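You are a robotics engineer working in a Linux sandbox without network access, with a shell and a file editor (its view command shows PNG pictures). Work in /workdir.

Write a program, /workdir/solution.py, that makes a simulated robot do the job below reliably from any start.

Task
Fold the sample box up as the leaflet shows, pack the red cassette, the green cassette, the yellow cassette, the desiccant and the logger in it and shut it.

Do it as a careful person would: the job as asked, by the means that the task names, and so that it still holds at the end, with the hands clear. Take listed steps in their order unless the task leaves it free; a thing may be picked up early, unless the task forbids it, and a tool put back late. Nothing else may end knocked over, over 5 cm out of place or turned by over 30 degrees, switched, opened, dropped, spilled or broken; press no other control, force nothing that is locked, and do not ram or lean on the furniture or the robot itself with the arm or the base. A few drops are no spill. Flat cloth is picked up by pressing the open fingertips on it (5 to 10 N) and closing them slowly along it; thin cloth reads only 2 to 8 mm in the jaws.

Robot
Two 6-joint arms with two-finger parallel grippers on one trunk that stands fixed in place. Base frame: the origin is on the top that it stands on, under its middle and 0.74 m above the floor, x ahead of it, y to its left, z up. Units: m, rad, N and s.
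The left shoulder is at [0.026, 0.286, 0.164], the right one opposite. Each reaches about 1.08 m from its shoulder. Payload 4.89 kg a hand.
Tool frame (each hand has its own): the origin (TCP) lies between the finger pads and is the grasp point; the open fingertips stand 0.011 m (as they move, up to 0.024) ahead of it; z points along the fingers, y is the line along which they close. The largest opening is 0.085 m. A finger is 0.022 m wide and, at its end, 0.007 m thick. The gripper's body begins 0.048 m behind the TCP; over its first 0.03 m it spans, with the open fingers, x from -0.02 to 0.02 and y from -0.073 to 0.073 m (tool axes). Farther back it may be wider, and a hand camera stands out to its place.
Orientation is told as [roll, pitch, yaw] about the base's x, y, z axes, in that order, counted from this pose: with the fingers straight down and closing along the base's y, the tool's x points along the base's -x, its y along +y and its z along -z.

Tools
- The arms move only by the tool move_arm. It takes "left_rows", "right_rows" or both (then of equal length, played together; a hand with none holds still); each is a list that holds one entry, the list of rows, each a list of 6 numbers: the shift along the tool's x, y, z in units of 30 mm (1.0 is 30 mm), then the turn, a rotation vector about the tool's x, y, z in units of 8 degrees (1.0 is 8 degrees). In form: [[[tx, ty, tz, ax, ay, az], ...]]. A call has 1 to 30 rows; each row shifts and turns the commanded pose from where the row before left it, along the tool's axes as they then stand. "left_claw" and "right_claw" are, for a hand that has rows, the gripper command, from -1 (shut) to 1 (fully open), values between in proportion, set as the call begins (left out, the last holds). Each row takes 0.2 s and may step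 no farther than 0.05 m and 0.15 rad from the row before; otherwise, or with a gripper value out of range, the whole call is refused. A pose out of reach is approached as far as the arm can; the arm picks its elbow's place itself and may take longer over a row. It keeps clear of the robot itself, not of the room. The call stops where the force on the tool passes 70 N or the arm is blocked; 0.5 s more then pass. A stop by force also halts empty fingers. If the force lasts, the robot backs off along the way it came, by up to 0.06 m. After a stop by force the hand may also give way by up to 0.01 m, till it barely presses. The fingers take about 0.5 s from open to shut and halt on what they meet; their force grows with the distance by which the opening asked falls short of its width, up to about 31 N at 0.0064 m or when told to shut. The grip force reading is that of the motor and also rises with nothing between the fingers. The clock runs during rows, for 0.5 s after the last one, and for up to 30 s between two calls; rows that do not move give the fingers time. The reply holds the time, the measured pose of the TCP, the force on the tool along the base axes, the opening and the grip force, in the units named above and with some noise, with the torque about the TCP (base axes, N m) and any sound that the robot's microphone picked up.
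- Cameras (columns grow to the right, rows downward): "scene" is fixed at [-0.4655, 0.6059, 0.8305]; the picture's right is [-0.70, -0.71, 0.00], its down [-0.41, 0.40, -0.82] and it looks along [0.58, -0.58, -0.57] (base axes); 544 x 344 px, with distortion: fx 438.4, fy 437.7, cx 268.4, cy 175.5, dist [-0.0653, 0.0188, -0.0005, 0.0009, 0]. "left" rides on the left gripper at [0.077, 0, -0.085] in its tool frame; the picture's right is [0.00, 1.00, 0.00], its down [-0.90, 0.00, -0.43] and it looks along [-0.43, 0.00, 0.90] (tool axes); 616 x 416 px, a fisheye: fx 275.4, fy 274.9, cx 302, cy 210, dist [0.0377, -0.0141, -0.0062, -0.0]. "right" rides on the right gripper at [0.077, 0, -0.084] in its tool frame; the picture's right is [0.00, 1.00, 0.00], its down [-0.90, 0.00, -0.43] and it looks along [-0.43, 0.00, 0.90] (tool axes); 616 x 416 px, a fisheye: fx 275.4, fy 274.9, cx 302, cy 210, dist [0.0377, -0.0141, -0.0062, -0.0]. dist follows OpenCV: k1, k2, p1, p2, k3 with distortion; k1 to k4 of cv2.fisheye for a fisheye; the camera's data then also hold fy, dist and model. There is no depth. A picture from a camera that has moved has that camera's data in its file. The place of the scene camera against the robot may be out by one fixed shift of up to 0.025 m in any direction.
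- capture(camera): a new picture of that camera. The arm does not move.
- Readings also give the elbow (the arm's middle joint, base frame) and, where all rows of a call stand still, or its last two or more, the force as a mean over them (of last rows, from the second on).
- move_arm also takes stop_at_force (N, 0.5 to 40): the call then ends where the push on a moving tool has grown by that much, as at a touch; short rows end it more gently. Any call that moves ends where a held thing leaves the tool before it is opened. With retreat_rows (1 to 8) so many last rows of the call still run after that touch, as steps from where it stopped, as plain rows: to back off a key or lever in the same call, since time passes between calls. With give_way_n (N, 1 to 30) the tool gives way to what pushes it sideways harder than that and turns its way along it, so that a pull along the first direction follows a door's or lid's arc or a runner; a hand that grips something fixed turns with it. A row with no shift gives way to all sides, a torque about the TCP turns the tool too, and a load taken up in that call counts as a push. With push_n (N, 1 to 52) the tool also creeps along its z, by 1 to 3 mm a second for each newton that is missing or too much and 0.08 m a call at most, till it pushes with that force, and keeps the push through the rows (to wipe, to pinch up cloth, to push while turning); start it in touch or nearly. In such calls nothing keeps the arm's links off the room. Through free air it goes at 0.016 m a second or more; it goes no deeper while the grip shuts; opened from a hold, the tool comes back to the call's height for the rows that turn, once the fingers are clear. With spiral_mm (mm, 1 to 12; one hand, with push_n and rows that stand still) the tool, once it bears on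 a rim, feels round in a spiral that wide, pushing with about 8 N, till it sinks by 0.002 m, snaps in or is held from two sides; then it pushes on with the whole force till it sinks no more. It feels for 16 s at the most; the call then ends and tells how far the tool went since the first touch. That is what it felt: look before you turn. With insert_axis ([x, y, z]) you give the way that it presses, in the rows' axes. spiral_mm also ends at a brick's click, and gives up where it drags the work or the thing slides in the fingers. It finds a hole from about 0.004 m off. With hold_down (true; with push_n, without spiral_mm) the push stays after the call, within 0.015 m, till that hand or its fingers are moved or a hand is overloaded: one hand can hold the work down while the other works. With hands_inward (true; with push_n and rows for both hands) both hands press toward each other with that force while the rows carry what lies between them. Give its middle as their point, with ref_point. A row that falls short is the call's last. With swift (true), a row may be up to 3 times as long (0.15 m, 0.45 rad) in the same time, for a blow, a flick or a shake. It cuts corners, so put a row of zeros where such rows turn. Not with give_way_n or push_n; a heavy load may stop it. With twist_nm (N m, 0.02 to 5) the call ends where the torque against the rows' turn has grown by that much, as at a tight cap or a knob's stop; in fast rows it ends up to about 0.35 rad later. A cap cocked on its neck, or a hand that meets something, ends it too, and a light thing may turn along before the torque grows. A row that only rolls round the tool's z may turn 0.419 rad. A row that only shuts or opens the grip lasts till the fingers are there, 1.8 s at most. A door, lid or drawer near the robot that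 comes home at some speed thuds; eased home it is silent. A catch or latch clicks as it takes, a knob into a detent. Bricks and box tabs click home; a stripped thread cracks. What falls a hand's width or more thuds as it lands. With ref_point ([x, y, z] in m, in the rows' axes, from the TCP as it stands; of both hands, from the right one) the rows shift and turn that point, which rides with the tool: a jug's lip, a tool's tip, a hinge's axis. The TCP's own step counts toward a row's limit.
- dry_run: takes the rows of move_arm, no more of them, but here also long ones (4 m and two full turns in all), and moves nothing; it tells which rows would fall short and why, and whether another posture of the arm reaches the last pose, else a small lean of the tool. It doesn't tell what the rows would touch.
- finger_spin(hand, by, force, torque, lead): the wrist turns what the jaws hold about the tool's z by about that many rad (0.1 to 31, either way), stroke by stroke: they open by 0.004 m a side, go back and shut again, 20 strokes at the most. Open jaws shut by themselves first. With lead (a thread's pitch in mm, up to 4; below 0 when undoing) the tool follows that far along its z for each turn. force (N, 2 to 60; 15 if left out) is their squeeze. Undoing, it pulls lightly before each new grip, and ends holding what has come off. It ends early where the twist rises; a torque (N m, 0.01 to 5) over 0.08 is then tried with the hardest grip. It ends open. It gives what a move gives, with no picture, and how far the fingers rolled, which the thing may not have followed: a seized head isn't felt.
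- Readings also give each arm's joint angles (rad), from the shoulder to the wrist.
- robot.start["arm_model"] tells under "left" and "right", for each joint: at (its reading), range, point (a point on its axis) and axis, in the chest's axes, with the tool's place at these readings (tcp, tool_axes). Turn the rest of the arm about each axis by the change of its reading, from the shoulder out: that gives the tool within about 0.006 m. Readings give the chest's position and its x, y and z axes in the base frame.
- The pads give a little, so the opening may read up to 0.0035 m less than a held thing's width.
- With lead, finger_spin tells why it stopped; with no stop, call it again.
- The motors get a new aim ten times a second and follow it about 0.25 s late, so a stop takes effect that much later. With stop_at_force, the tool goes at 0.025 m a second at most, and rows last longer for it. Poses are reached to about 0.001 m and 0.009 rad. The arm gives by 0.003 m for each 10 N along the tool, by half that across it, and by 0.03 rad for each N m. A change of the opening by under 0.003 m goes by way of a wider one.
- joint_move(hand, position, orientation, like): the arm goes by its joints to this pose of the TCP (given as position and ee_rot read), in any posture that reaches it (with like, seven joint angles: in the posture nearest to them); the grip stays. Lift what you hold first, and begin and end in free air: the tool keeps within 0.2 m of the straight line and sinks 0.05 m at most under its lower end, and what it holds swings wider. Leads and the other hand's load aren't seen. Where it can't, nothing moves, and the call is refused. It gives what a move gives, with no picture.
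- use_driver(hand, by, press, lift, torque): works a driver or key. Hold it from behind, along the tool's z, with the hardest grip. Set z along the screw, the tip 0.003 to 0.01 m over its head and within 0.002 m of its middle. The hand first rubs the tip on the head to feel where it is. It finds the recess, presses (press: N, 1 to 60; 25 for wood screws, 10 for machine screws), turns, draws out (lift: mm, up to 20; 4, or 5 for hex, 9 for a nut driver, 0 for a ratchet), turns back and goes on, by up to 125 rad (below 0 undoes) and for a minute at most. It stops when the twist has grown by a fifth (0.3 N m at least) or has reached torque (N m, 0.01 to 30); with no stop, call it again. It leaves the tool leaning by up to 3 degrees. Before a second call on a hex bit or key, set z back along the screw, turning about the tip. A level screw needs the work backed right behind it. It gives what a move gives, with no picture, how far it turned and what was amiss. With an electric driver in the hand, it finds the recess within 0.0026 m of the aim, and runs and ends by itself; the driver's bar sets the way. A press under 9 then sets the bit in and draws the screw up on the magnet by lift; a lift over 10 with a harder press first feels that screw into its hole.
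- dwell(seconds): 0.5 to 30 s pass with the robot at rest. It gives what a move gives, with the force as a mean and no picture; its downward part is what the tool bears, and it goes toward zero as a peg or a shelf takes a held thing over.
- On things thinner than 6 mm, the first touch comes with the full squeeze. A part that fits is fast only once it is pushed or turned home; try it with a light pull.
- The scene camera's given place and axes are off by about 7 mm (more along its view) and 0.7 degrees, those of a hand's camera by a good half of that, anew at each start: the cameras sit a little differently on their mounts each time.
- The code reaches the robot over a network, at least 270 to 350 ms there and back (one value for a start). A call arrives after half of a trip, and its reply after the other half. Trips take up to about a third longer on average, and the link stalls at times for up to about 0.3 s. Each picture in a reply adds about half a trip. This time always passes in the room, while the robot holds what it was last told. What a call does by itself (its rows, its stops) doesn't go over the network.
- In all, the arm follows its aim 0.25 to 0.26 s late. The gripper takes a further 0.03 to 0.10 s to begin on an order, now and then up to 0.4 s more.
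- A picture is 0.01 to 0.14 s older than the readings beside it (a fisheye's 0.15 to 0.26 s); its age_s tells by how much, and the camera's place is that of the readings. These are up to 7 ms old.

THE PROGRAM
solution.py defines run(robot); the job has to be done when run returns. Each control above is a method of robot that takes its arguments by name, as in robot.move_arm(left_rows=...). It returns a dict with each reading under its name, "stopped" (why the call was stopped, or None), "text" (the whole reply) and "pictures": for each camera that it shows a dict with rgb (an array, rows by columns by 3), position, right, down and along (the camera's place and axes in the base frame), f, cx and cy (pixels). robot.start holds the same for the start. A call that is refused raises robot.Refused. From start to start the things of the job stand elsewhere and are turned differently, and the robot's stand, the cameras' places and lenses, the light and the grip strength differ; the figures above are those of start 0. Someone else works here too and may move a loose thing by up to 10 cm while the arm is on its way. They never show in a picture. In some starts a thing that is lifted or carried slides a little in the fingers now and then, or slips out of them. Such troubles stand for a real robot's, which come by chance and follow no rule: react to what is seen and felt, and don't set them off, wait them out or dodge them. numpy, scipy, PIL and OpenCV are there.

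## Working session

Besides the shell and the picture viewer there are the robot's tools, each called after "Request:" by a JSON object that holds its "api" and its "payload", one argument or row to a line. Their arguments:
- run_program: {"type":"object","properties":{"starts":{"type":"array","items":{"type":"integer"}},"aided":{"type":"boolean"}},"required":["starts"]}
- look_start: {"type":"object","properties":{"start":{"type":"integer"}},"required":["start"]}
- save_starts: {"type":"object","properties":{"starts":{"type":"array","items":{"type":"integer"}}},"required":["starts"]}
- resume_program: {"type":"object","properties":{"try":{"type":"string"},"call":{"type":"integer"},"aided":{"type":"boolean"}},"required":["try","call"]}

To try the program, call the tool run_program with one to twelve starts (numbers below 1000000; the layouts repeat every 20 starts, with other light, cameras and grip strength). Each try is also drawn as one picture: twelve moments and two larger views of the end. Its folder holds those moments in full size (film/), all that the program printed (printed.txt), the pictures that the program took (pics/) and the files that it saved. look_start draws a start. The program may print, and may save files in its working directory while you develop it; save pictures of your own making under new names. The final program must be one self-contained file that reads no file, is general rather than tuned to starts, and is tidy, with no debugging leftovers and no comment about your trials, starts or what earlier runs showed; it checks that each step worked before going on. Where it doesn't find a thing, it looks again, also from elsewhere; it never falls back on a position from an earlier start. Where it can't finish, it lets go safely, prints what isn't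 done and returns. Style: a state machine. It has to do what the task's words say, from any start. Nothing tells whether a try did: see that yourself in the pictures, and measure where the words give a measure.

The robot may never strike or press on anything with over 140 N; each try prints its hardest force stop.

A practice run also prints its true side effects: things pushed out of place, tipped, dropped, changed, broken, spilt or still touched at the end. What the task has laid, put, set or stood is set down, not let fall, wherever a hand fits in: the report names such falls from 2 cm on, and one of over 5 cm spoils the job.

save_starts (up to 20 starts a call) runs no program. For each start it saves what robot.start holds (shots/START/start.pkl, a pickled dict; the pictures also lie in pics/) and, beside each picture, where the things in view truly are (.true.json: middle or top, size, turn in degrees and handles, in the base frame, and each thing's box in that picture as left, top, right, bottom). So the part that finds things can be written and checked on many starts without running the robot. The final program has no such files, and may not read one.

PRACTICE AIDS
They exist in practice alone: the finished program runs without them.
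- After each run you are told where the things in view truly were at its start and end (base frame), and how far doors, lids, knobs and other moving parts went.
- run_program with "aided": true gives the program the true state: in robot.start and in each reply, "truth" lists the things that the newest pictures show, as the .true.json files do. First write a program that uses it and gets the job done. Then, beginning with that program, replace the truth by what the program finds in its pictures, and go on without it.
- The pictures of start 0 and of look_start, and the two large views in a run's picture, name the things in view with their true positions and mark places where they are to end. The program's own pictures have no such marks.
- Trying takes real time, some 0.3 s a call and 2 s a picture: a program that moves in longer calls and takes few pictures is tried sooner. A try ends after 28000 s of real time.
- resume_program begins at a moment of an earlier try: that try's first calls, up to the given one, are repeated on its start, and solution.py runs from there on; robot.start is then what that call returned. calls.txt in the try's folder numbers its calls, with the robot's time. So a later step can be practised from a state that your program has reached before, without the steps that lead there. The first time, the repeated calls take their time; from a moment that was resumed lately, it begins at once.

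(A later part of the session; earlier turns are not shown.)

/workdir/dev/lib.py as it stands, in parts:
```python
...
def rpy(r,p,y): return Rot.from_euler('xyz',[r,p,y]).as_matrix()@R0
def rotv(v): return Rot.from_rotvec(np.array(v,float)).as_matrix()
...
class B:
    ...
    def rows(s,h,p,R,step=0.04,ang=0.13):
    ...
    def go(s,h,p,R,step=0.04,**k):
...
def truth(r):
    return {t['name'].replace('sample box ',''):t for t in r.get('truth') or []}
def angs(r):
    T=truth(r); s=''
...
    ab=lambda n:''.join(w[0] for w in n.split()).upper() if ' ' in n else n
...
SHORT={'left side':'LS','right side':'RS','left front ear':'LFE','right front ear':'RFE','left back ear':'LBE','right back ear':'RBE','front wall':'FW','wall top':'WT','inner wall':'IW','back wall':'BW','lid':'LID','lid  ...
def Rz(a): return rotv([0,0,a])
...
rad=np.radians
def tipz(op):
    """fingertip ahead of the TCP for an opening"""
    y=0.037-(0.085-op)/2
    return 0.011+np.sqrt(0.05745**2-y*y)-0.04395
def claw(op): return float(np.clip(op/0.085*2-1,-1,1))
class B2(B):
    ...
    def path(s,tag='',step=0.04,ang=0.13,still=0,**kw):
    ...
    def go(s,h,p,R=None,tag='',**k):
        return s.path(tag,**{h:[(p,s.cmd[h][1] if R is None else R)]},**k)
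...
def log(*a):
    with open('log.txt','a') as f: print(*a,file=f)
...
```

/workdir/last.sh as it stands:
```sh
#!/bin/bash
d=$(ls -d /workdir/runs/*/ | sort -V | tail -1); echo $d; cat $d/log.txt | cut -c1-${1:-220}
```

```bash
cd /workdir; cat > solution.py <<'E'
import sys; sys.path.insert(0,'/workdir/dev')
from lib import *
def run(robot):
    b=B2(robot); b.quiet=True
    def dry(h,poses):
        p0,Ra=b.cmd[h]; rows=[]
        for p,R in poses:
            rows.append([float(v) for v in list(Ra.T@(np.array(p)-p0)/0.03)+list(Rot.from_matrix(Ra.T@R).as_rotvec()/rad(8))]); p0,Ra=np.array(p),R
        return robot.dry_run(**{h+'_rows':[rows]})
    first=True
    for h,sg in (('right',-1),('left',1)):
        o='left' if h=='right' else 'right'
        b.go(o,[0.45,-sg*0.7,0.4],rpy(0,0,0)); 
        R=rpy(0,0,-sg*np.pi/2)
        b.go(h,[0.35,sg*0.15,0.4],rpy(0,0,0)); b.go(h,[0.3,sg*0.1,0.35],R)
        log(h,'x:',*[f'{x:.2f}' for x in np.arange(0.0,0.37,0.04)])
        for y in np.arange(-0.4,0.41,0.05):
            line=''
            for x in np.arange(0.0,0.37,0.04):
                r=dry(h,[([0.33,y,0.2],R),([x,y,0.2],R),([x,y,0.025],R)])
                if first: log(r); first=False
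                t=r['text']
                ch='.' if 'short' not in t else 'A' if 'other arm' in t else 'J' if 'joint' in t.split('short')[0] else 'x'
                if ch!='.' and x in (0.0,0.2) and abs(y) in (0.4,): log(t[:300])
                line+=ch+'    '
            log(f'{y:+.2f}   ',line)
        b.go(h,[0.35,sg*0.15,0.4],rpy(0,0,0))
E
```

```text
(no output)
```

Request:
{"api": "run_program", "payload": {
  "starts": [11]
}}

```text
start 11: the program ran to its end; ended at 124 s after 348 calls; force stops 0; side effects: none; picture: runs/010_start11/film.png
truly, at the start (base frame, m): sample box middle [0.149, -0.244, 0.002], turned -163.0 degrees; red cassette middle [0.44, 0.359, 0.016], turned -123.0 degrees; sample box inside top [0.149, -0.246, 0.003], turned -163.0 degrees; green cassette middle [0.416, 0.028, 0.016], turned -44.0 degrees; yellow cassette middle [0.335, 0.054, 0.016], turned -41.0 degrees; desiccant middle [0.335, 0.224, 0.015], turned 68.0 degrees; logger middle [0.575, 0.084, 0.01], turned 126.0 degrees; leaflet middle [0.48, -0.339, 0.133], turned -89.0 degrees; salt pot middle [0.459, 0.115, 0.03], turned -79.0 degrees; weighing dish middle [0.579, 0.275, 0.012], turned -95.0 degrees; spare beaker middle [0.518, -0.005, 0.048], turned -93.0 degrees; sample box left back ear middle [0.283, -0.32, 0.002], turned to 0.0 degrees (shut 90.0, open 0.0); sample box left side middle [0.251, -0.213, 0.002], turned to 0.0 degrees (shut 90.0, open 0.0); sample box left lid wing middle [0.306, -0.428, 0.002], turned to 0.0 degrees (shut 90.0, open 0.0); sample box left front ear middle [0.218, -0.106, 0.002], turned to -0.0 degrees (shut 90.0, open 0.0); sample box back wall middle [0.182, -0.351, 0.002], turned to -0.0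 degrees (shut 90.0, open 0.0)
truly, at the end (base frame, m): sample box middle [0.149, -0.244, 0.002], turned -163.0 degrees; red cassette middle [0.44, 0.359, 0.016], turned -123.0 degrees; sample box inside top [0.149, -0.246, 0.003], turned -163.0 degrees; green cassette middle [0.416, 0.028, 0.016], turned -44.0 degrees; yellow cassette middle [0.335, 0.054, 0.016], turned -41.0 degrees; desiccant middle [0.335, 0.224, 0.015], turned 68.0 degrees; logger middle [0.575, 0.084, 0.01], turned 126.0 degrees; salt pot middle [0.459, 0.115, 0.03], turned -79.0 degrees; spare beaker middle [0.518, -0.005, 0.048], turned -93.0 degrees
truly, parts that move: sample box left back ear turns from 90 (shut) to 0 (open) degrees: 0 at the start, 0 to 0 on the way, 0 at the end; sample box left side turns from 90 (shut) to 0 (open) degrees: 0 at the start, 0 to 0 on the way, 0 at the end; sample box left lid wing turns from 90 (shut) to 0 (open) degrees: 0 at the start, 0 to 0 on the way, 0 at the end; sample box left front ear turns from 90 (shut) to 0 (open) degrees: -0 at the start, -0 to -0 on the way, -0 at the end; sample box back wall turns from 90 (shut) to 0 (open) degrees: -0 at the start, -0 to -0 on the way, -0 at the end; sample box front wall turns from 90 (shut) to 0 (open) degrees: -0 at the start, -0 to -0 on the way, -0 at the end; sample box wall top turns from 90 (shut) to 0 (open) degrees: -0 at the start, -0 to -0 on the way, -0 at the end; sample box inner wall turns from 90 (shut) to 0 (open) degrees: 0 at the start, 0 to 0 on the way, 0 at the end
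```

```bash
cd /workdir; ./last.sh 500
```

```text
/workdir/runs/010_start11/
right x: 0.00 0.04 0.08 0.12 0.16 0.20 0.24 0.28 0.32 0.36
{'stopped': None, 'text': "right hand would fall short: row 2, 3 (row 2: the arm would meet the robot's body; short by 0.243 m and 0.0 rad; no clear posture reaches the last pose from here)", 'right hand would fall short': "row 2, 3 (row 2: the arm would meet the robot's body; short by 0.243 m and 0.0 rad; no clear posture reaches the last pose from here)", 'pictures': {}}
right hand would fall short: row 2, 3 (row 2: the arm would meet the robot's body; short by 0.243 m and 0.0 rad; no clear posture reaches the last pose from here)
right hand would fall short: row 2, 3 (row 2: the arm would meet the robot's body; short by 0.043 m and 0.0 rad; no clear posture reaches the last pose from here)
-0.40    x    x    x    x    x    x    x    x    .    .    
-0.35    x    x    x    x    x    x    x    x    .    .    
-0.30    x    x    x    x    x    x    x    .    .    .    
-0.25    x    x    x    x    x    x    x    .    .    .    
-0.20    x    x    x    x    x    .    .    .    .    .    
-0.15    .    .    .    .    .    .    .    .    .    .    
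-0.10    .    .    .    .    .    .    .    .    .    .    
-0.05    x    x    x    .    .    .    .    .    .    .    
-0.00    x    x    x    .    .    .    .    .    .    .    
+0.05    x    x    x    .    .    .    .    .    .    .    
+0.10    x    x    .    .    .    .    .    .    .    .    
+0.15    x    .    .    .    .    .    .    .    .    .    
+0.20    .    .    .    A    A    A    .    .    .    .    
+0.25    A    A    A    A    A    A    A    A    .    .    
+0.30    A    A    A    A    A    A    A    A    A    .    
+0.35    A    A    A    A    A    A    A    A    A    .    
+0.40    A    A    A    A    A    A    A    A    A    .    
left x: 0.00 0.04 0.08 0.12 0.16 0.20 0.24 0.28 0.32 0.36
left hand would fall short: row 2, 3 (row 2: the arm would meet the other arm; short by 0.289 m and 0.0 rad; no clear posture reaches the last pose from here)
left hand would fall short: row 2, 3 (row 2: the arm would meet the other arm; short by 0.089 m and 0.0 rad; no clear posture reaches the last pose from here)
-0.40    A    A    A    A    A    A    A    A    A    .    
-0.35    A    A    A    A    A    A    A    A    A    .    
-0.30    A    A    A    A    A    A    A    A    A    .    
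-0.25    A    A    A    A    A    A    A    A    .    .    
-0.20    .    .    .    A    A    A    .    .    .    .    
-0.15    x    .    .    .    .    .    .    .    .    .    
-0.10    x    x    .    .    .    .    .    .    .    .    
-0.05    x    x    x    .    .    .    .    .    .    .    
-0.00    x    x    x    .    .    .    .    .    .    .    
+0.05    x    x    x    .    .    .    .    .    .    .    
+0.10    .    .    .    .    .    .    .    .    .    .    
+0.15    .    .    .    .    .    .    .    .    .    .    
+0.20    x    x    x    x    x    .    .    .    .    .    
+0.25    x    x    x    x    x    x    .    .    .    .    
+0.30    x    x    x    x    x    x    x    .    .    .    
+0.35    x    x    x    x    x    x    x    x    .    .    
+0.40    x    x    x    x    x    x    x    x    .    .    
```

```bash
cd /workdir; cat > dev/core.py <<'E'
import numpy as np, pickle, cv2
from scipy.spatial.transform import Rotation as Rot
from lib import log, truth, angs, project, ortho, rotv, unit, Rx, Ry, Rz, rad, rpy, tipz, claw, SHORT
HANDS=('left','right')
def att(yaw_cam, lx=0., ly=0.):
    """tool pointing down, camera toward azimuth yaw_cam (deg), body leaning toward +x by lx, +y by ly (deg)"""
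    return rotv([-rad(ly),rad(lx),0])@rpy(0,0,rad(yaw_cam)-np.pi)
class Bot:
    def __init__(s,robot):
        s.r=robot; s.last=robot.start; s.cmd={h:s.pose(h) for h in HANDS}; s.op={h:s.last[h+'_opening'] for h in HANDS}
        s.T={}; s.note(s.last); s.n=0; s.c=np.zeros(3); s.a=0.
    def note(s,r):
        s.T.update(truth(r))
    def pose(s,h): return (np.array(s.last[h+'_position']),rpy(*s.last[h+'_ee_rot']))
    def force(s,h): return Rz(-s.a)@np.array(s.last[h+'_force'])
    def locate(s):
        T=truth(s.last)
        if 'sample box' not in T: log('box not in truth'); return
        t=T['sample box']; a=rad(t['yaw']+180); a=(a+np.pi)%(2*np.pi)-np.pi
        loc={'left side':(0.0815,0),'right side':(-0.0815,0),'front wall':(0,0.0865),'back wall':(0,-0.0865)}
        A=[(0,0)];Bp=[t['centre'][:2]]
        for n,l in loc.items():
            if n in T: A.append(l);Bp.append(T[n]['pivot'][:2])
        A=np.array(A,float);Bp=np.array(Bp)
        if len(A)>=4:
            a0=A-A.mean(0);b0=Bp-Bp.mean(0)
            a2=np.arctan2((a0[:,0]*b0[:,1]-a0[:,1]*b0[:,0]).sum(),(a0*b0).sum()); a=(a+a2)/2
        c=(Bp-A@Rz(a)[:2,:2].T).mean(0)
        s.c=np.array([c[0],c[1],0]); s.a=a
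    def at(s,h,P,R,off=(0,0,0),op=None):
        """pose with the fingertip point (plus off, tool axes) at P; box frame"""
        op=s.op[h] if op is None else op
        Rw=Rz(s.a)@R
        return s.c+Rz(s.a)@np.array(P,float)-Rw@(np.array(off,float)+[0,0,tipz(op)]),Rw
    def tip(s,h,off=(0,0,0)):
        p,R=s.pose(h); return Rz(-s.a)@(p+R@(np.array(off,float)+[0,0,tipz(max(0,min(0.085,s.last[h+'_opening'])))])-s.c)
    def rep(s,h,tag='',off=(0,0,0)):
        r=s.last
        ex=' '.join(l for l in r['text'].split('\n') if not l.startswith(('t:','left_','right_','chest','left joints allow','right joints allow','head pan')))
        ex=ex.replace('the force on the tool changed by as much as was asked','TOUCH').split('; the commanded')[0].replace('stopped in row','stop').replace(' hand)',')').replace('out of reach, approached as far as the arm can','REACH')
        log(f'#{s.n}',tag,h[0],' '.join(f'{v*1000:.1f}' for v in s.tip(h,off)),'F',*s.force(h).round(1),f"op{r[h+'_opening']*1000:.1f}",ex[:150],'|',angs(r))
    def move(s,step=0.04,ang=0.13,still=0,ops=None,**kw):
        P={h:list(kw.pop(h)) for h in HANDS if h in kw}
        for h,o in (ops or {}).items(): kw[h+'_claw']=claw(o); s.op[h]=o
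        dense={h:[] for h in P}; cur={h:s.cmd[h] for h in P}
        for i in range(len(next(iter(P.values())))):
            m=int(max(max(1,np.ceil(np.linalg.norm(P[h][i][0]-cur[h][0])/step-1e-6),np.ceil(Rot.from_matrix(cur[h][1].T@P[h][i][1]).magnitude()/ang)) for h in P))
            for h in P:
                (p,R),(p0,Ra)=P[h][i],cur[h]; rv=Rot.from_matrix(Ra.T@R).as_rotvec()
                dense[h]+=[(p0+(p-p0)*k/m,Ra@rotv(rv*k/m)) for k in range(1,m+1)]; cur[h]=(p,R)
        for h in P: dense[h]+=[cur[h]]*still
        N=len(dense[h]); i=0
        while i<N:
            rows={}
            for h in P:
                p0,Ra=s.cmd[h]; rows[h]=[]
                for p,R in dense[h][i:i+30]:
                    row=np.r_[Ra.T@(p-p0)/0.03,Rot.from_matrix(Ra.T@R).as_rotvec()/rad(8)]
                    rows[h].append([float(v) for v in np.round(row,7)]); p0,Ra=p,R
                s.cmd[h]=(p0,Ra)
            r=s.last=s.r.move_arm(**{h+'_rows':[rows[h]] for h in P},**kw); s.n+=1; s.note(r)
            i+=30
            if r['stopped'] or 'out of reach' in r['text']:
                for h in P: s.cmd[h]=s.pose(h)
                if r['stopped'] and 'left the tool' in r['stopped']:
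                    return s.move(step,ang,still,**{h:[cur[h]] for h in P},**kw)
                if 'stop_at_force' not in kw or not r['stopped']: s.rep(h,'!!')
                return False
            if 'heard' in r['text'] or 'sound' in r['text']: s.rep(h,'sound')
        return True
    def go(s,h,*poses,op=None,**k): return s.move(**{h:poses},ops=None if op is None else {h:op},**k)
    def by(s,h,d,**k):
        p,R=s.cmd[h]; return s.go(h,(p+Rz(s.a)@np.array(d,float),R),**k)
    def grip(s,h,op,n=4): return s.go(h,s.cmd[h],op=op,still=n)
    def cap(s,cam,name=None):
        r=s.last=s.r.capture(camera=cam); s.n+=1; s.note(r)
        pickle.dump(dict(r),open(f'cap_{name or s.n}.pkl','wb')); return r
    def dwell(s,t):
        s.last=s.r.dwell(seconds=t); s.n+=1; s.note(s.last)
E
cat > dev/steps.py <<'E'
from core import *
CAM={'left':90,'right':-90}; SG={'left':1,'right':-1}
def hold(b,h,X,Y,lx=0,ly=None,depth=0.012):
    R=att(CAM[h],lx,SG[h]*14 if ly is None else ly)
    b.go(h,b.at(h,[X,Y,0.09],R,op=0),op=0)
    b.go(h,b.at(h,[X,Y,0.012],R))
    b.go(h,b.at(h,[X,Y,0.005-depth],R),step=0.005,still=2); b.rep(h,'hold')
def drag(b,h,P,R,c1,a1,op=0.085,depth=0.006):
    b.go(h,b.at(h,[*P,0.09],R,op=op),op=op)
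    b.go(h,b.at(h,[*P,0.012],R))
    z=0.003-depth
    b.go(h,b.at(h,[*P,z],R),step=0.005,still=2); b.rep(h,'press')
    c0,a0=b.c.copy(),b.a; poses=[]
    for t in np.linspace(0,1,11)[1:]:
        b.c=c0+(np.array([*c1,0])-c0)*t; b.a=a0+(a1-a0)*t; poses.append(b.at(h,[*P,z],R))
    b.go(h,*poses,step=0.012,still=2); b.rep(h,'dragged')
    b.go(h,b.at(h,[*P,0.012],R),step=0.01); b.go(h,b.at(h,[*P,0.09],R)); b.locate()
def side(b,h,sg,Y,over=112):
    R=att(CAM[h]); off=R.T@[-sg*0.007,0,0]; X0=0.0815; L=0.05
    at=lambda X,Z:b.at(h,[sg*X,Y,Z],R,off)
    rep=lambda t:b.rep(h,t,off)
    b.go(h,at(X0+L+0.004,0.09)); b.go(h,at(X0+L+0.004,0.006))
    b.go(h,at(X0+L+0.003,-0.002),step=0.004,still=2); rep('down')
    r=L-0.006
    b.go(h,at(X0+r,-0.002),step=0.003,still=3); rep('edge')
    b.go(h,*[at(X0+r*np.cos(rad(t)),r*np.sin(rad(t))) for t in range(0,41,5)],step=0.01,still=0); rep('arc')
    b.go(h,at(X0+L+0.006,0.028),at(X0+L+0.006,0.002),step=0.015,still=1); rep('rel')
    pts=[(X0+L-0.004,0.002)]+[(X0+(L-0.003)*np.cos(rad(t)),min(0.038,0.002+L*(np.sin(rad(t))-np.sin(rad(13))))) for t in range(20,91,10)]
    b.go(h,*[at(*p) for p in pts],step=0.01); rep('up')
    Xo=X0+0.0015/np.sin(rad(over))+(0.038-0.0015)/np.tan(rad(over))
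    b.go(h,at(Xo,0.038),step=0.005,still=3); rep('over')
    b.go(h,at(X0+0.015,0.038),at(X0+0.015,0.09),step=0.015); rep('done')
E
cat > solution.py <<'E'
import sys; sys.path.insert(0,'/workdir/dev')
from steps import *
def run(robot):
    b=Bot(robot); b.locate()
    b.go('right',(np.array([0.36,-0.35,0.38]),att(-120)))
    b.go('left',(np.array([0.3,0.0,0.25]),att(110)))
    b.go('left',(np.array([0.17,-0.1,0.2]),att(90))); b.cap('left'); b.locate()
    drag(b,'left',(0,0.111),att(90),(0.16,-0.17),0)
    drag(b,'left',(0,0.111),att(90),(0.13,-0.18),0)
    hold(b,'left',-0.035,0.055,lx=-8)
    b.locate()
    b.go('right',(np.array([0.3,-0.2,0.33]),att(-90)),op=0)
    b.go('right',(np.array([0.27,-0.15,0.15]),att(-90))); b.cap('right')
    side(b,'right',1,0.05)
    b.dwell(10); b.rep('right'); b.cap('scene')
E
```

```text
(no output)
```

Request:
{"api": "run_program", "payload": {
  "starts": [11],
  "aided": true
}}

```text
start 11: the program ran to its end; ended at 66 s after 34 calls; force stops 0; side effects: sample box is still touched; picture: runs/011_start11/film.png
truly, at the start (base frame, m): sample box middle [0.149, -0.244, 0.002], turned -163.0 degrees; red cassette middle [0.44, 0.359, 0.016], turned -123.0 degrees; sample box inside top [0.149, -0.246, 0.003], turned -163.0 degrees; green cassette middle [0.416, 0.028, 0.016], turned -44.0 degrees; yellow cassette middle [0.335, 0.054, 0.016], turned -41.0 degrees; desiccant middle [0.335, 0.224, 0.015], turned 68.0 degrees; logger middle [0.575, 0.084, 0.01], turned 126.0 degrees; leaflet middle [0.48, -0.339, 0.133], turned -89.0 degrees; salt pot middle [0.459, 0.115, 0.03], turned -79.0 degrees; weighing dish middle [0.579, 0.275, 0.012], turned -95.0 degrees; spare beaker middle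 [0.518, -0.005, 0.048], turned -93.0 degrees; sample box left back ear middle [0.283, -0.32, 0.002], turned to 0.0 degrees (shut 90.0, open 0.0); sample box left side middle [0.251, -0.213, 0.002], turned to 0.0 degrees (shut 90.0, open 0.0); sample box left lid wing middle [0.306, -0.428, 0.002], turned to 0.0 degrees (shut 90.0, open 0.0); sample box left front ear middle [0.218, -0.106, 0.002], turned to -0.0 degrees (shut 90.0, open 0.0); sample box back wall middle [0.182, -0.351, 0.002], turned to -0.0 degrees (shut 90.0, open 0.0)
truly, at the end (base frame, m): sample box middle [0.14, -0.18, 0.002], turned -178.0 degrees; red cassette middle [0.44, 0.359, 0.016], turned -123.0 degrees; sample box inside top [0.14, -0.182, 0.003], turned -178.0 degrees; green cassette middle [0.416, 0.028, 0.016], turned -44.0 degrees; yellow cassette middle [0.335, 0.054, 0.016], turned -41.0 degrees; logger middle [0.575, 0.084, 0.01], turned 126.0 degrees; sample box front wall middle [0.136, -0.069, 0.002], turned to 0.1 degrees (shut 90.0, open 0.0); sample box right front ear middle [0.029, -0.072, 0.002], turned to 0.1 degrees (shut 90.0, open 0.0); sample box wall top middle [0.134, -0.04, 0.002], turned to 1.2 degrees (shut 90.0, open 0.0); sample box right side middle [0.034, -0.185, 0.002], turned to 0.1 degrees (shut 90.0, open 0.0); sample box left side middle [0.235, -0.177, 0.023], turned to 57.8 degrees (shut 90.0, open 0.0); sample box left front ear middle [0.23, -0.064, 0.023], turned to 0.1 degrees (shut 90.0, open 0.0); sample box inner wall middle [0.133, -0.012, 0.002], turned to -0.0 degrees (shut 90.0, open 0.0); sample box back wall middle [0.145, -0.292, 0.002], turned to 0.0 degrees (shut 90.0, open 0.0); sample box left back ear middle [0.239, -0.288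, 0.023], turned to 0.1 degrees (shut 90.0, open 0.0); sample box right back ear middle [0.038, -0.296, 0.002], turned to 0.1 degrees (shut 90.0, open 0.0)
truly, parts that move: sample box left back ear turns from 90 (shut) to 0 (open) degrees: 0 at the start, 0 to 0.1 on the way, 0.1 at the end; sample box left side turns from 90 (shut) to 0 (open) degrees: 0 at the start, 0 to 112.5 on the way, 57.8 at the end; sample box left lid wing turns from 90 (shut) to 0 (open) degrees: 0 at the start, 0 to 0 on the way, 0 at the end; sample box left front ear turns from 90 (shut) to 0 (open) degrees: -0 at the start, -0 to 0.1 on the way, 0.1 at the end; sample box back wall turns from 90 (shut) to 0 (open) degrees: -0 at the start, -0 to -0 on the way, 0 at the end; sample box lid turns from 90 (shut) to 0 (open) degrees: 0 at the start, 0 to 0 on the way, 0 at the end; sample box inner wall turns from 90 (shut) to 0 (open) degrees: 0 at the start, 0 to 0 on the way, -0 at the end; sample box wall top turns from 90 (shut) to 0 (open) degrees: -0 at the start, -0 to 1.3 on the way, 1.2 at the end
```

```bash
cd /workdir; ./last.sh
```

```text
/workdir/runs/011_start11/
#7 press l -0.2 110.1 2.1 F -1.8 5.7 15.2 op85.9  | B(149,-245,17) 
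#8 dragged l 0.0 109.6 1.7 F -1.8 -2.7 11.6 op86.3  | B(157,-178,3) WT=1
#14 press l -0.0 110.0 2.4 F -1.7 4.6 15.8 op85.5  | B(157,-177,3) WT=1
#15 dragged l 3.3 110.8 2.0 F 4.7 1.5 12.3 op86.2  | B(141,-179,2) WT=1
#20 hold l -35.6 55.1 4.7 F -4.7 6.8 29.2 op0.0  | B(140,-179,2) WT=1
#26 down r 132.3 48.9 -0.5 F -2.0 -1.2 7.3 op0.0  | B(141,-180,2) WT=1
#27 edge r 129.5 49.5 -0.5 F 12.4 -0.6 6.1 op0.0  | B(141,-180,2) WT=1
#28 arc r 118.5 49.1 29.1 F 13.4 -5.5 4.7 op0.0  | B(140,-180,2) LS=36 WT=1
#29 rel r 136.1 49.3 2.2 F -0.2 0.6 0.2 op0.0  | B(140,-180,2) LS=13 WT=1
#30 up r 81.6 49.6 38.1 F 3.7 -0.6 1.7 op0.0  | B(140,-180,2) LS=97 WT=1
#31 over r 68.6 49.0 37.3 F 3.7 -1.1 -0.1 op0.0  | B(140,-180,2) LS=112 WT=1
#32 done r 95.7 50.2 90.0 F -1.0 -0.5 -0.2 op0.0  | B(140,-180,2) LS=58 WT=1
#33  r 102.4 50.3 90.0 F 0.8 0.5 -0.2 op0.0  | B(140,-180,2) LS=58 WT=1
```

```bash
cd /workdir; ls; cat dev/lib.py; cat dev/core.py; cat dev/steps.py; cat solution.py; cat last.sh
```

```text
dev
last.sh
pics
runs
shots
solution.py
start0
v
import numpy as np, os, sys, pickle, json
from scipy.spatial.transform import Rotation as Rot
from PIL import Image
import cv2
np.set_printoptions(precision=4,suppress=True,linewidth=160)
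R0=np.diag([-1.,1.,-1.])
def rpy(r,p,y): return Rot.from_euler('xyz',[r,p,y]).as_matrix()@R0
def rotv(v): return Rot.from_rotvec(np.array(v,float)).as_matrix()
def unit(v):
    v=np.array(v,float); return v/np.linalg.norm(v)
def frame(z,y):
    z=unit(z); y=np.array(y,float); y=unit(y-z*(y@z)); return np.column_stack([np.cross(y,z),y,z])
class B:
    def __init__(s,robot):
        s.r=robot; s.last=robot.start; s.sync(); s.n=0
    def sync(s,hands=('left','right')):
        if not hasattr(s,'cmd'): s.cmd={}
        for h in hands: s.cmd[h]=s.pose(h)
    def pose(s,h): return (np.array(s.last[h+'_position']),rpy(*s.last[h+'_ee_rot']))
    def rows(s,h,p,R,step=0.04,ang=0.13):
        p0,Ra=s.cmd[h]
        rv=Rot.from_matrix(Ra.T@R).as_rotvec()
        n=int(max(1,np.ceil(np.linalg.norm(p-p0)/step),np.ceil(np.linalg.norm(rv)/ang)))
        out=[];Rc=Ra
        for i in range(n):
            out.append([float(v) for v in list(Rc.T@(p-p0)/n/0.03)+list(rv/n/np.radians(8))])
            Rc=Rc@rotv(rv/n)
        return out
    def show(s,h,tag=''):
        r=s.last
        extra=[l for l in r['text'].split('\n') if not l.startswith(('t:','left_','right_','chest','left joints allow','right joints allow'))]
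        print(tag,h,'t',r['t'],r[h+'_position'],r[h+'_ee_rot'],'F',r[h+'_force'],'op',r[h+'_opening'],'q',r[h+'_joint angles'],r['stopped'],extra)
    def go(s,h,p,R,step=0.04,**k):
        rows=s.rows(h,np.array(p,float),R,step)
        for i in range(0,len(rows),30):
            r=s.r.move_arm(**{h+'_rows':[rows[i:i+30]]},**k)
        s.last=r
        s.cmd[h]=(np.array(p,float),R)
        if r['stopped'] or 'out of reach' in r['text']: s.sync([h])
        s.show(h)
        return r
    def cap(s,cam,name=None):
        r=s.r.capture(camera=cam)
        s.n+=1
        pickle.dump({k:v for k,v in r.items()},open(f'cap_{name or s.n}.pkl','wb'))
        return r
def project(pic,P):
    P=np.atleast_2d(P)-np.array(pic['position'])
    x=P@np.array(pic['right']);y=P@np.array(pic['down']);z=P@np.array(pic['along'])
    d=pic['dist']
    if pic['model']=='fisheye':
        r=np.hypot(x,y)+1e-12; th=np.arctan2(r,z); t2=th*th
        k=th*(1+t2*(d[0]+t2*(d[1]+t2*(d[2]+t2*d[3]))))/r
        u,v=x*k,y*k
    else:
        a,b=x/z,y/z; r2=a*a+b*b; k=1+r2*(d[0]+r2*(d[1]+r2*d[4]))
        u=a*k+2*d[2]*a*b+d[3]*(r2+2*a*a); v=b*k+d[2]*(r2+2*b*b)+2*d[3]*a*b
    return np.column_stack([u*pic['f']+pic['cx'],v*pic['fy']+pic['cy']])
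def ortho(pic,o,ex,ey,W,H,res):
    """picture of the plane through o; columns along ex, rows along ey, centred on o"""
    u,v=np.meshgrid((np.arange(W)-W/2)*res,(np.arange(H)-H/2)*res)
    P=np.array(o)+u.reshape(-1,1)*np.array(ex)+v.reshape(-1,1)*np.array(ey)
    m=project(pic,P).reshape(H,W,2).astype(np.float32)
    return cv2.remap(np.ascontiguousarray(pic['rgb']),m[...,0],m[...,1],cv2.INTER_CUBIC)

def truth(r):
    return {t['name'].replace('sample box ',''):t for t in r.get('truth') or []}
def angs(r):
    T=truth(r); s=''
    if 'sample box' in T: t=T['sample box']; s=f"B({t['centre'][0]*1000:.0f},{t['centre'][1]*1000:.0f},{t['yaw']%360-180:.0f}{',tilt%s'%t['tilt'] if t['tilt'] else ''}) "
    ab=lambda n:''.join(w[0] for w in n.split()).upper() if ' ' in n else n
    return s+' '.join(f"{n}={t['now']}" if False else f"{SHORT.get(n,n)}={t['now']:.0f}" for n,t in sorted(T.items()) if 'now' in t and abs(t['now'])>=0.8)
SHORT={'left side':'LS','right side':'RS','left front ear':'LFE','right front ear':'RFE','left back ear':'LBE','right back ear':'RBE','front wall':'FW','wall top':'WT','inner wall':'IW','back wall':'BW','lid':'LID','lid flap':'FLAP','left lid wing':'LW','right lid wing':'RW'}
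def Rz(a): return rotv([0,0,a])
def Rx(a): return rotv([a,0,0])
def Ry(a): return rotv([0,a,0])
rad=np.radians

def tipz(op):
    """fingertip ahead of the TCP for an opening"""
    y=0.037-(0.085-op)/2
    return 0.011+np.sqrt(0.05745**2-y*y)-0.04395
def claw(op): return float(np.clip(op/0.085*2-1,-1,1))
class B2(B):
    quiet=False
    def show(s,h,tag=''):
        if s.quiet: return
        r=s.last
        extra=[l[:130] for l in r['text'].split('\n') if not l.startswith(('t:','left_','right_','chest','left joints allow','right joints allow','head pan'))]
        ex=' '.join(extra).replace('the force on the tool changed by as much as was asked','TOUCH').split('; the commanded')[0].replace('stopped in row','stop').replace(' (right hand)','').replace(' (left hand)','')
        log(tag,h[0],' '.join(f'{v*1000:.1f}' for v in r[h+'_position']),'F',*r[h+'_force'],f"op{r[h+'_opening']*1000:.1f}",ex,'|',angs(r))
    def path(s,tag='',step=0.04,ang=0.13,still=0,**kw):
        P={h:kw.pop(h) for h in ('left','right') if h in kw}
        rows={h:[] for h in P}
        n=len(next(iter(P.values())))
        for i in range(n):
            m=1
            for h in P:
                p,R=P[h][i]; p0,Ra=s.cmd[h]
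                m=max(m,np.ceil(np.linalg.norm(np.array(p)-p0)/step-1e-6),np.ceil(Rot.from_matrix(Ra.T@R).magnitude()/ang))
            m=int(m)
            for h in P:
                p,R=P[h][i]; p=np.array(p,float); p0,Ra=s.cmd[h]
                rv=Rot.from_matrix(Ra.T@R).as_rotvec()/m; Rc=Ra
                for k in range(m):
                    rows[h].append([float(v) for v in list(Rc.T@(p-p0)/m/0.03)+list(rv/np.radians(8))]); Rc=Rc@rotv(rv)
                s.cmd[h]=(p,R)
        for h in P: rows[h]+=[[0.]*6]*still
        N=len(rows[next(iter(P))])
        for i in range(0,N,30):
            r=s.last=s.r.move_arm(**{h+'_rows':[rows[h][i:i+30]] for h in P},**kw)
            if r['stopped'] or 'out of reach' in r['text'] or 'push_n' in kw:
                s.sync(list(P))
                if r['stopped']: break
        for h in P: s.show(h,tag)
        return r
    def go(s,h,p,R=None,tag='',**k):
        return s.path(tag,**{h:[(p,s.cmd[h][1] if R is None else R)]},**k)
    def by(s,h,d,tag='',**k):
        return s.go(h,s.cmd[h][0]+np.array(d),None,tag,**k)
    def grip(s,h,op,n=3):
        return s.path('grip',**{h:[s.cmd[h]],h+'_claw':claw(op)},still=n-1)

def log(*a):
    with open('log.txt','a') as f: print(*a,file=f)
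def box(r):
    t=truth(r)['sample box']; return np.array(t['centre'][:2]+[0]),rad(t['yaw']+180)
import numpy as np, pickle, cv2
from scipy.spatial.transform import Rotation as Rot
from lib import log, truth, angs, project, ortho, rotv, unit, Rx, Ry, Rz, rad, rpy, tipz, claw, SHORT
HANDS=('left','right')
def att(yaw_cam, lx=0., ly=0.):
    """tool pointing down, camera toward azimuth yaw_cam (deg), body leaning toward +x by lx, +y by ly (deg)"""
    return rotv([-rad(ly),rad(lx),0])@rpy(0,0,rad(yaw_cam)-np.pi)
class Bot:
    def __init__(s,robot):
        s.r=robot; s.last=robot.start; s.cmd={h:s.pose(h) for h in HANDS}; s.op={h:s.last[h+'_opening'] for h in HANDS}
        s.T={}; s.note(s.last); s.n=0; s.c=np.zeros(3); s.a=0.
    def note(s,r):
        s.T.update(truth(r))
    def pose(s,h): return (np.array(s.last[h+'_position']),rpy(*s.last[h+'_ee_rot']))
    def force(s,h): return Rz(-s.a)@np.array(s.last[h+'_force'])
    def locate(s):
        T=truth(s.last)
        if 'sample box' not in T: log('box not in truth'); return
        t=T['sample box']; a=rad(t['yaw']+180); a=(a+np.pi)%(2*np.pi)-np.pi
        loc={'left side':(0.0815,0),'right side':(-0.0815,0),'front wall':(0,0.0865),'back wall':(0,-0.0865)}
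        A=[(0,0)];Bp=[t['centre'][:2]]
        for n,l in loc.items():
            if n in T: A.append(l);Bp.append(T[n]['pivot'][:2])
        A=np.array(A,float);Bp=np.array(Bp)
        if len(A)>=4:
            a0=A-A.mean(0);b0=Bp-Bp.mean(0)
            a2=np.arctan2((a0[:,0]*b0[:,1]-a0[:,1]*b0[:,0]).sum(),(a0*b0).sum()); a=(a+a2)/2
        c=(Bp-A@Rz(a)[:2,:2].T).mean(0)
        s.c=np.array([c[0],c[1],0]); s.a=a
    def at(s,h,P,R,off=(0,0,0),op=None):
        """pose with the fingertip point (plus off, tool axes) at P; box frame"""
        op=s.op[h] if op is None else op
        Rw=Rz(s.a)@R
        return s.c+Rz(s.a)@np.array(P,float)-Rw@(np.array(off,float)+[0,0,tipz(op)]),Rw
    def tip(s,h,off=(0,0,0)):
        p,R=s.pose(h); return Rz(-s.a)@(p+R@(np.array(off,float)+[0,0,tipz(max(0,min(0.085,s.last[h+'_opening'])))])-s.c)
    def rep(s,h,tag='',off=(0,0,0)):
        r=s.last
        ex=' '.join(l for l in r['text'].split('\n') if not l.startswith(('t:','left_','right_','chest','left joints allow','right joints allow','head pan')))
        ex=ex.replace('the force on the tool changed by as much as was asked','TOUCH').split('; the commanded')[0].replace('stopped in row','stop').replace(' hand)',')').replace('out of reach, approached as far as the arm can','REACH')
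        log(f'#{s.n}',tag,h[0],' '.join(f'{v*1000:.1f}' for v in s.tip(h,off)),'F',*s.force(h).round(1),f"op{r[h+'_opening']*1000:.1f}",ex[:150],'|',angs(r))
    def move(s,step=0.04,ang=0.13,still=0,ops=None,**kw):
        P={h:list(kw.pop(h)) for h in HANDS if h in kw}
        for h,o in (ops or {}).items(): kw[h+'_claw']=claw(o); s.op[h]=o
        dense={h:[] for h in P}; cur={h:s.cmd[h] for h in P}
        for i in range(len(next(iter(P.values())))):
            m=int(max(max(1,np.ceil(np.linalg.norm(P[h][i][0]-cur[h][0])/step-1e-6),np.ceil(Rot.from_matrix(cur[h][1].T@P[h][i][1]).magnitude()/ang)) for h in P))
            for h in P:
                (p,R),(p0,Ra)=P[h][i],cur[h]; rv=Rot.from_matrix(Ra.T@R).as_rotvec()
                dense[h]+=[(p0+(p-p0)*k/m,Ra@rotv(rv*k/m)) for k in range(1,m+1)]; cur[h]=(p,R)
        for h in P: dense[h]+=[cur[h]]*still
        N=len(dense[h]); i=0
        while i<N:
            rows={}
            for h in P:
                p0,Ra=s.cmd[h]; rows[h]=[]
                for p,R in dense[h][i:i+30]:
                    row=np.r_[Ra.T@(p-p0)/0.03,Rot.from_matrix(Ra.T@R).as_rotvec()/rad(8)]
                    rows[h].append([float(v) for v in np.round(row,7)]); p0,Ra=p,R
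                s.cmd[h]=(p0,Ra)
            r=s.last=s.r.move_arm(**{h+'_rows':[rows[h]] for h in P},**kw); s.n+=1; s.note(r)
            i+=30
            if r['stopped'] or 'out of reach' in r['text']:
                for h in P: s.cmd[h]=s.pose(h)
                if r['stopped'] and 'left the tool' in r['stopped']:
                    return s.move(step,ang,still,**{h:[cur[h]] for h in P},**kw)
                if 'stop_at_force' not in kw or not r['stopped']: s.rep(h,'!!')
                return False
            if 'heard' in r['text'] or 'sound' in r['text']: s.rep(h,'sound')
        return True
    def go(s,h,*poses,op=None,**k): return s.move(**{h:poses},ops=None if op is None else {h:op},**k)
    def by(s,h,d,**k):
        p,R=s.cmd[h]; return s.go(h,(p+Rz(s.a)@np.array(d,float),R),**k)
    def grip(s,h,op,n=4): return s.go(h,s.cmd[h],op=op,still=n)
    def cap(s,cam,name=None):
        r=s.last=s.r.capture(camera=cam); s.n+=1; s.note(r)
        pickle.dump(dict(r),open(f'cap_{name or s.n}.pkl','wb')); return r
    def dwell(s,t):
        s.last=s.r.dwell(seconds=t); s.n+=1; s.note(s.last)
from core import *
CAM={'left':90,'right':-90}; SG={'left':1,'right':-1}
def hold(b,h,X,Y,lx=0,ly=None,depth=0.012):
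    R=att(CAM[h],lx,SG[h]*14 if ly is None else ly)
    b.go(h,b.at(h,[X,Y,0.09],R,op=0),op=0)
    b.go(h,b.at(h,[X,Y,0.012],R))
    b.go(h,b.at(h,[X,Y,0.005-depth],R),step=0.005,still=2); b.rep(h,'hold')
def drag(b,h,P,R,c1,a1,op=0.085,depth=0.006):
    b.go(h,b.at(h,[*P,0.09],R,op=op),op=op)
    b.go(h,b.at(h,[*P,0.012],R))
    z=0.003-depth
    b.go(h,b.at(h,[*P,z],R),step=0.005,still=2); b.rep(h,'press')
    c0,a0=b.c.copy(),b.a; poses=[]
    for t in np.linspace(0,1,11)[1:]:
        b.c=c0+(np.array([*c1,0])-c0)*t; b.a=a0+(a1-a0)*t; poses.append(b.at(h,[*P,z],R))
    b.go(h,*poses,step=0.012,still=2); b.rep(h,'dragged')
    b.go(h,b.at(h,[*P,0.012],R),step=0.01); b.go(h,b.at(h,[*P,0.09],R)); b.locate()
def side(b,h,sg,Y,over=112):
    R=att(CAM[h]); off=R.T@[-sg*0.007,0,0]; X0=0.0815; L=0.05
    at=lambda X,Z:b.at(h,[sg*X,Y,Z],R,off)
    rep=lambda t:b.rep(h,t,off)
    b.go(h,at(X0+L+0.004,0.09)); b.go(h,at(X0+L+0.004,0.006))
    b.go(h,at(X0+L+0.003,-0.002),step=0.004,still=2); rep('down')
    r=L-0.006
    b.go(h,at(X0+r,-0.002),step=0.003,still=3); rep('edge')
    b.go(h,*[at(X0+r*np.cos(rad(t)),r*np.sin(rad(t))) for t in range(0,41,5)],step=0.01,still=0); rep('arc')
    b.go(h,at(X0+L+0.006,0.028),at(X0+L+0.006,0.002),step=0.015,still=1); rep('rel')
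    pts=[(X0+L-0.004,0.002)]+[(X0+(L-0.003)*np.cos(rad(t)),min(0.038,0.002+L*(np.sin(rad(t))-np.sin(rad(13))))) for t in range(20,91,10)]
    b.go(h,*[at(*p) for p in pts],step=0.01); rep('up')
    Xo=X0+0.0015/np.sin(rad(over))+(0.038-0.0015)/np.tan(rad(over))
    b.go(h,at(Xo,0.038),step=0.005,still=3); rep('over')
    b.go(h,at(X0+0.015,0.038),at(X0+0.015,0.09),step=0.015); rep('done')
import sys; sys.path.insert(0,'/workdir/dev')
from steps import *
def run(robot):
    b=Bot(robot); b.locate()
    b.go('right',(np.array([0.36,-0.35,0.38]),att(-120)))
    b.go('left',(np.array([0.3,0.0,0.25]),att(110)))
    b.go('left',(np.array([0.17,-0.1,0.2]),att(90))); b.cap('left'); b.locate()
    drag(b,'left',(0,0.111),att(90),(0.16,-0.17),0)
    drag(b,'left',(0,0.111),att(90),(0.13,-0.18),0)
    hold(b,'left',-0.035,0.055,lx=-8)
    b.locate()
    b.go('right',(np.array([0.3,-0.2,0.33]),att(-90)),op=0)
    b.go('right',(np.array([0.27,-0.15,0.15]),att(-90))); b.cap('right')
    side(b,'right',1,0.05)
    b.dwell(10); b.rep('right'); b.cap('scene')
#!/bin/bash
d=$(ls -d /workdir/runs/*/ | sort -V | tail -1); echo $d; cat $d/log.txt | cut -c1-${1:-220}
```

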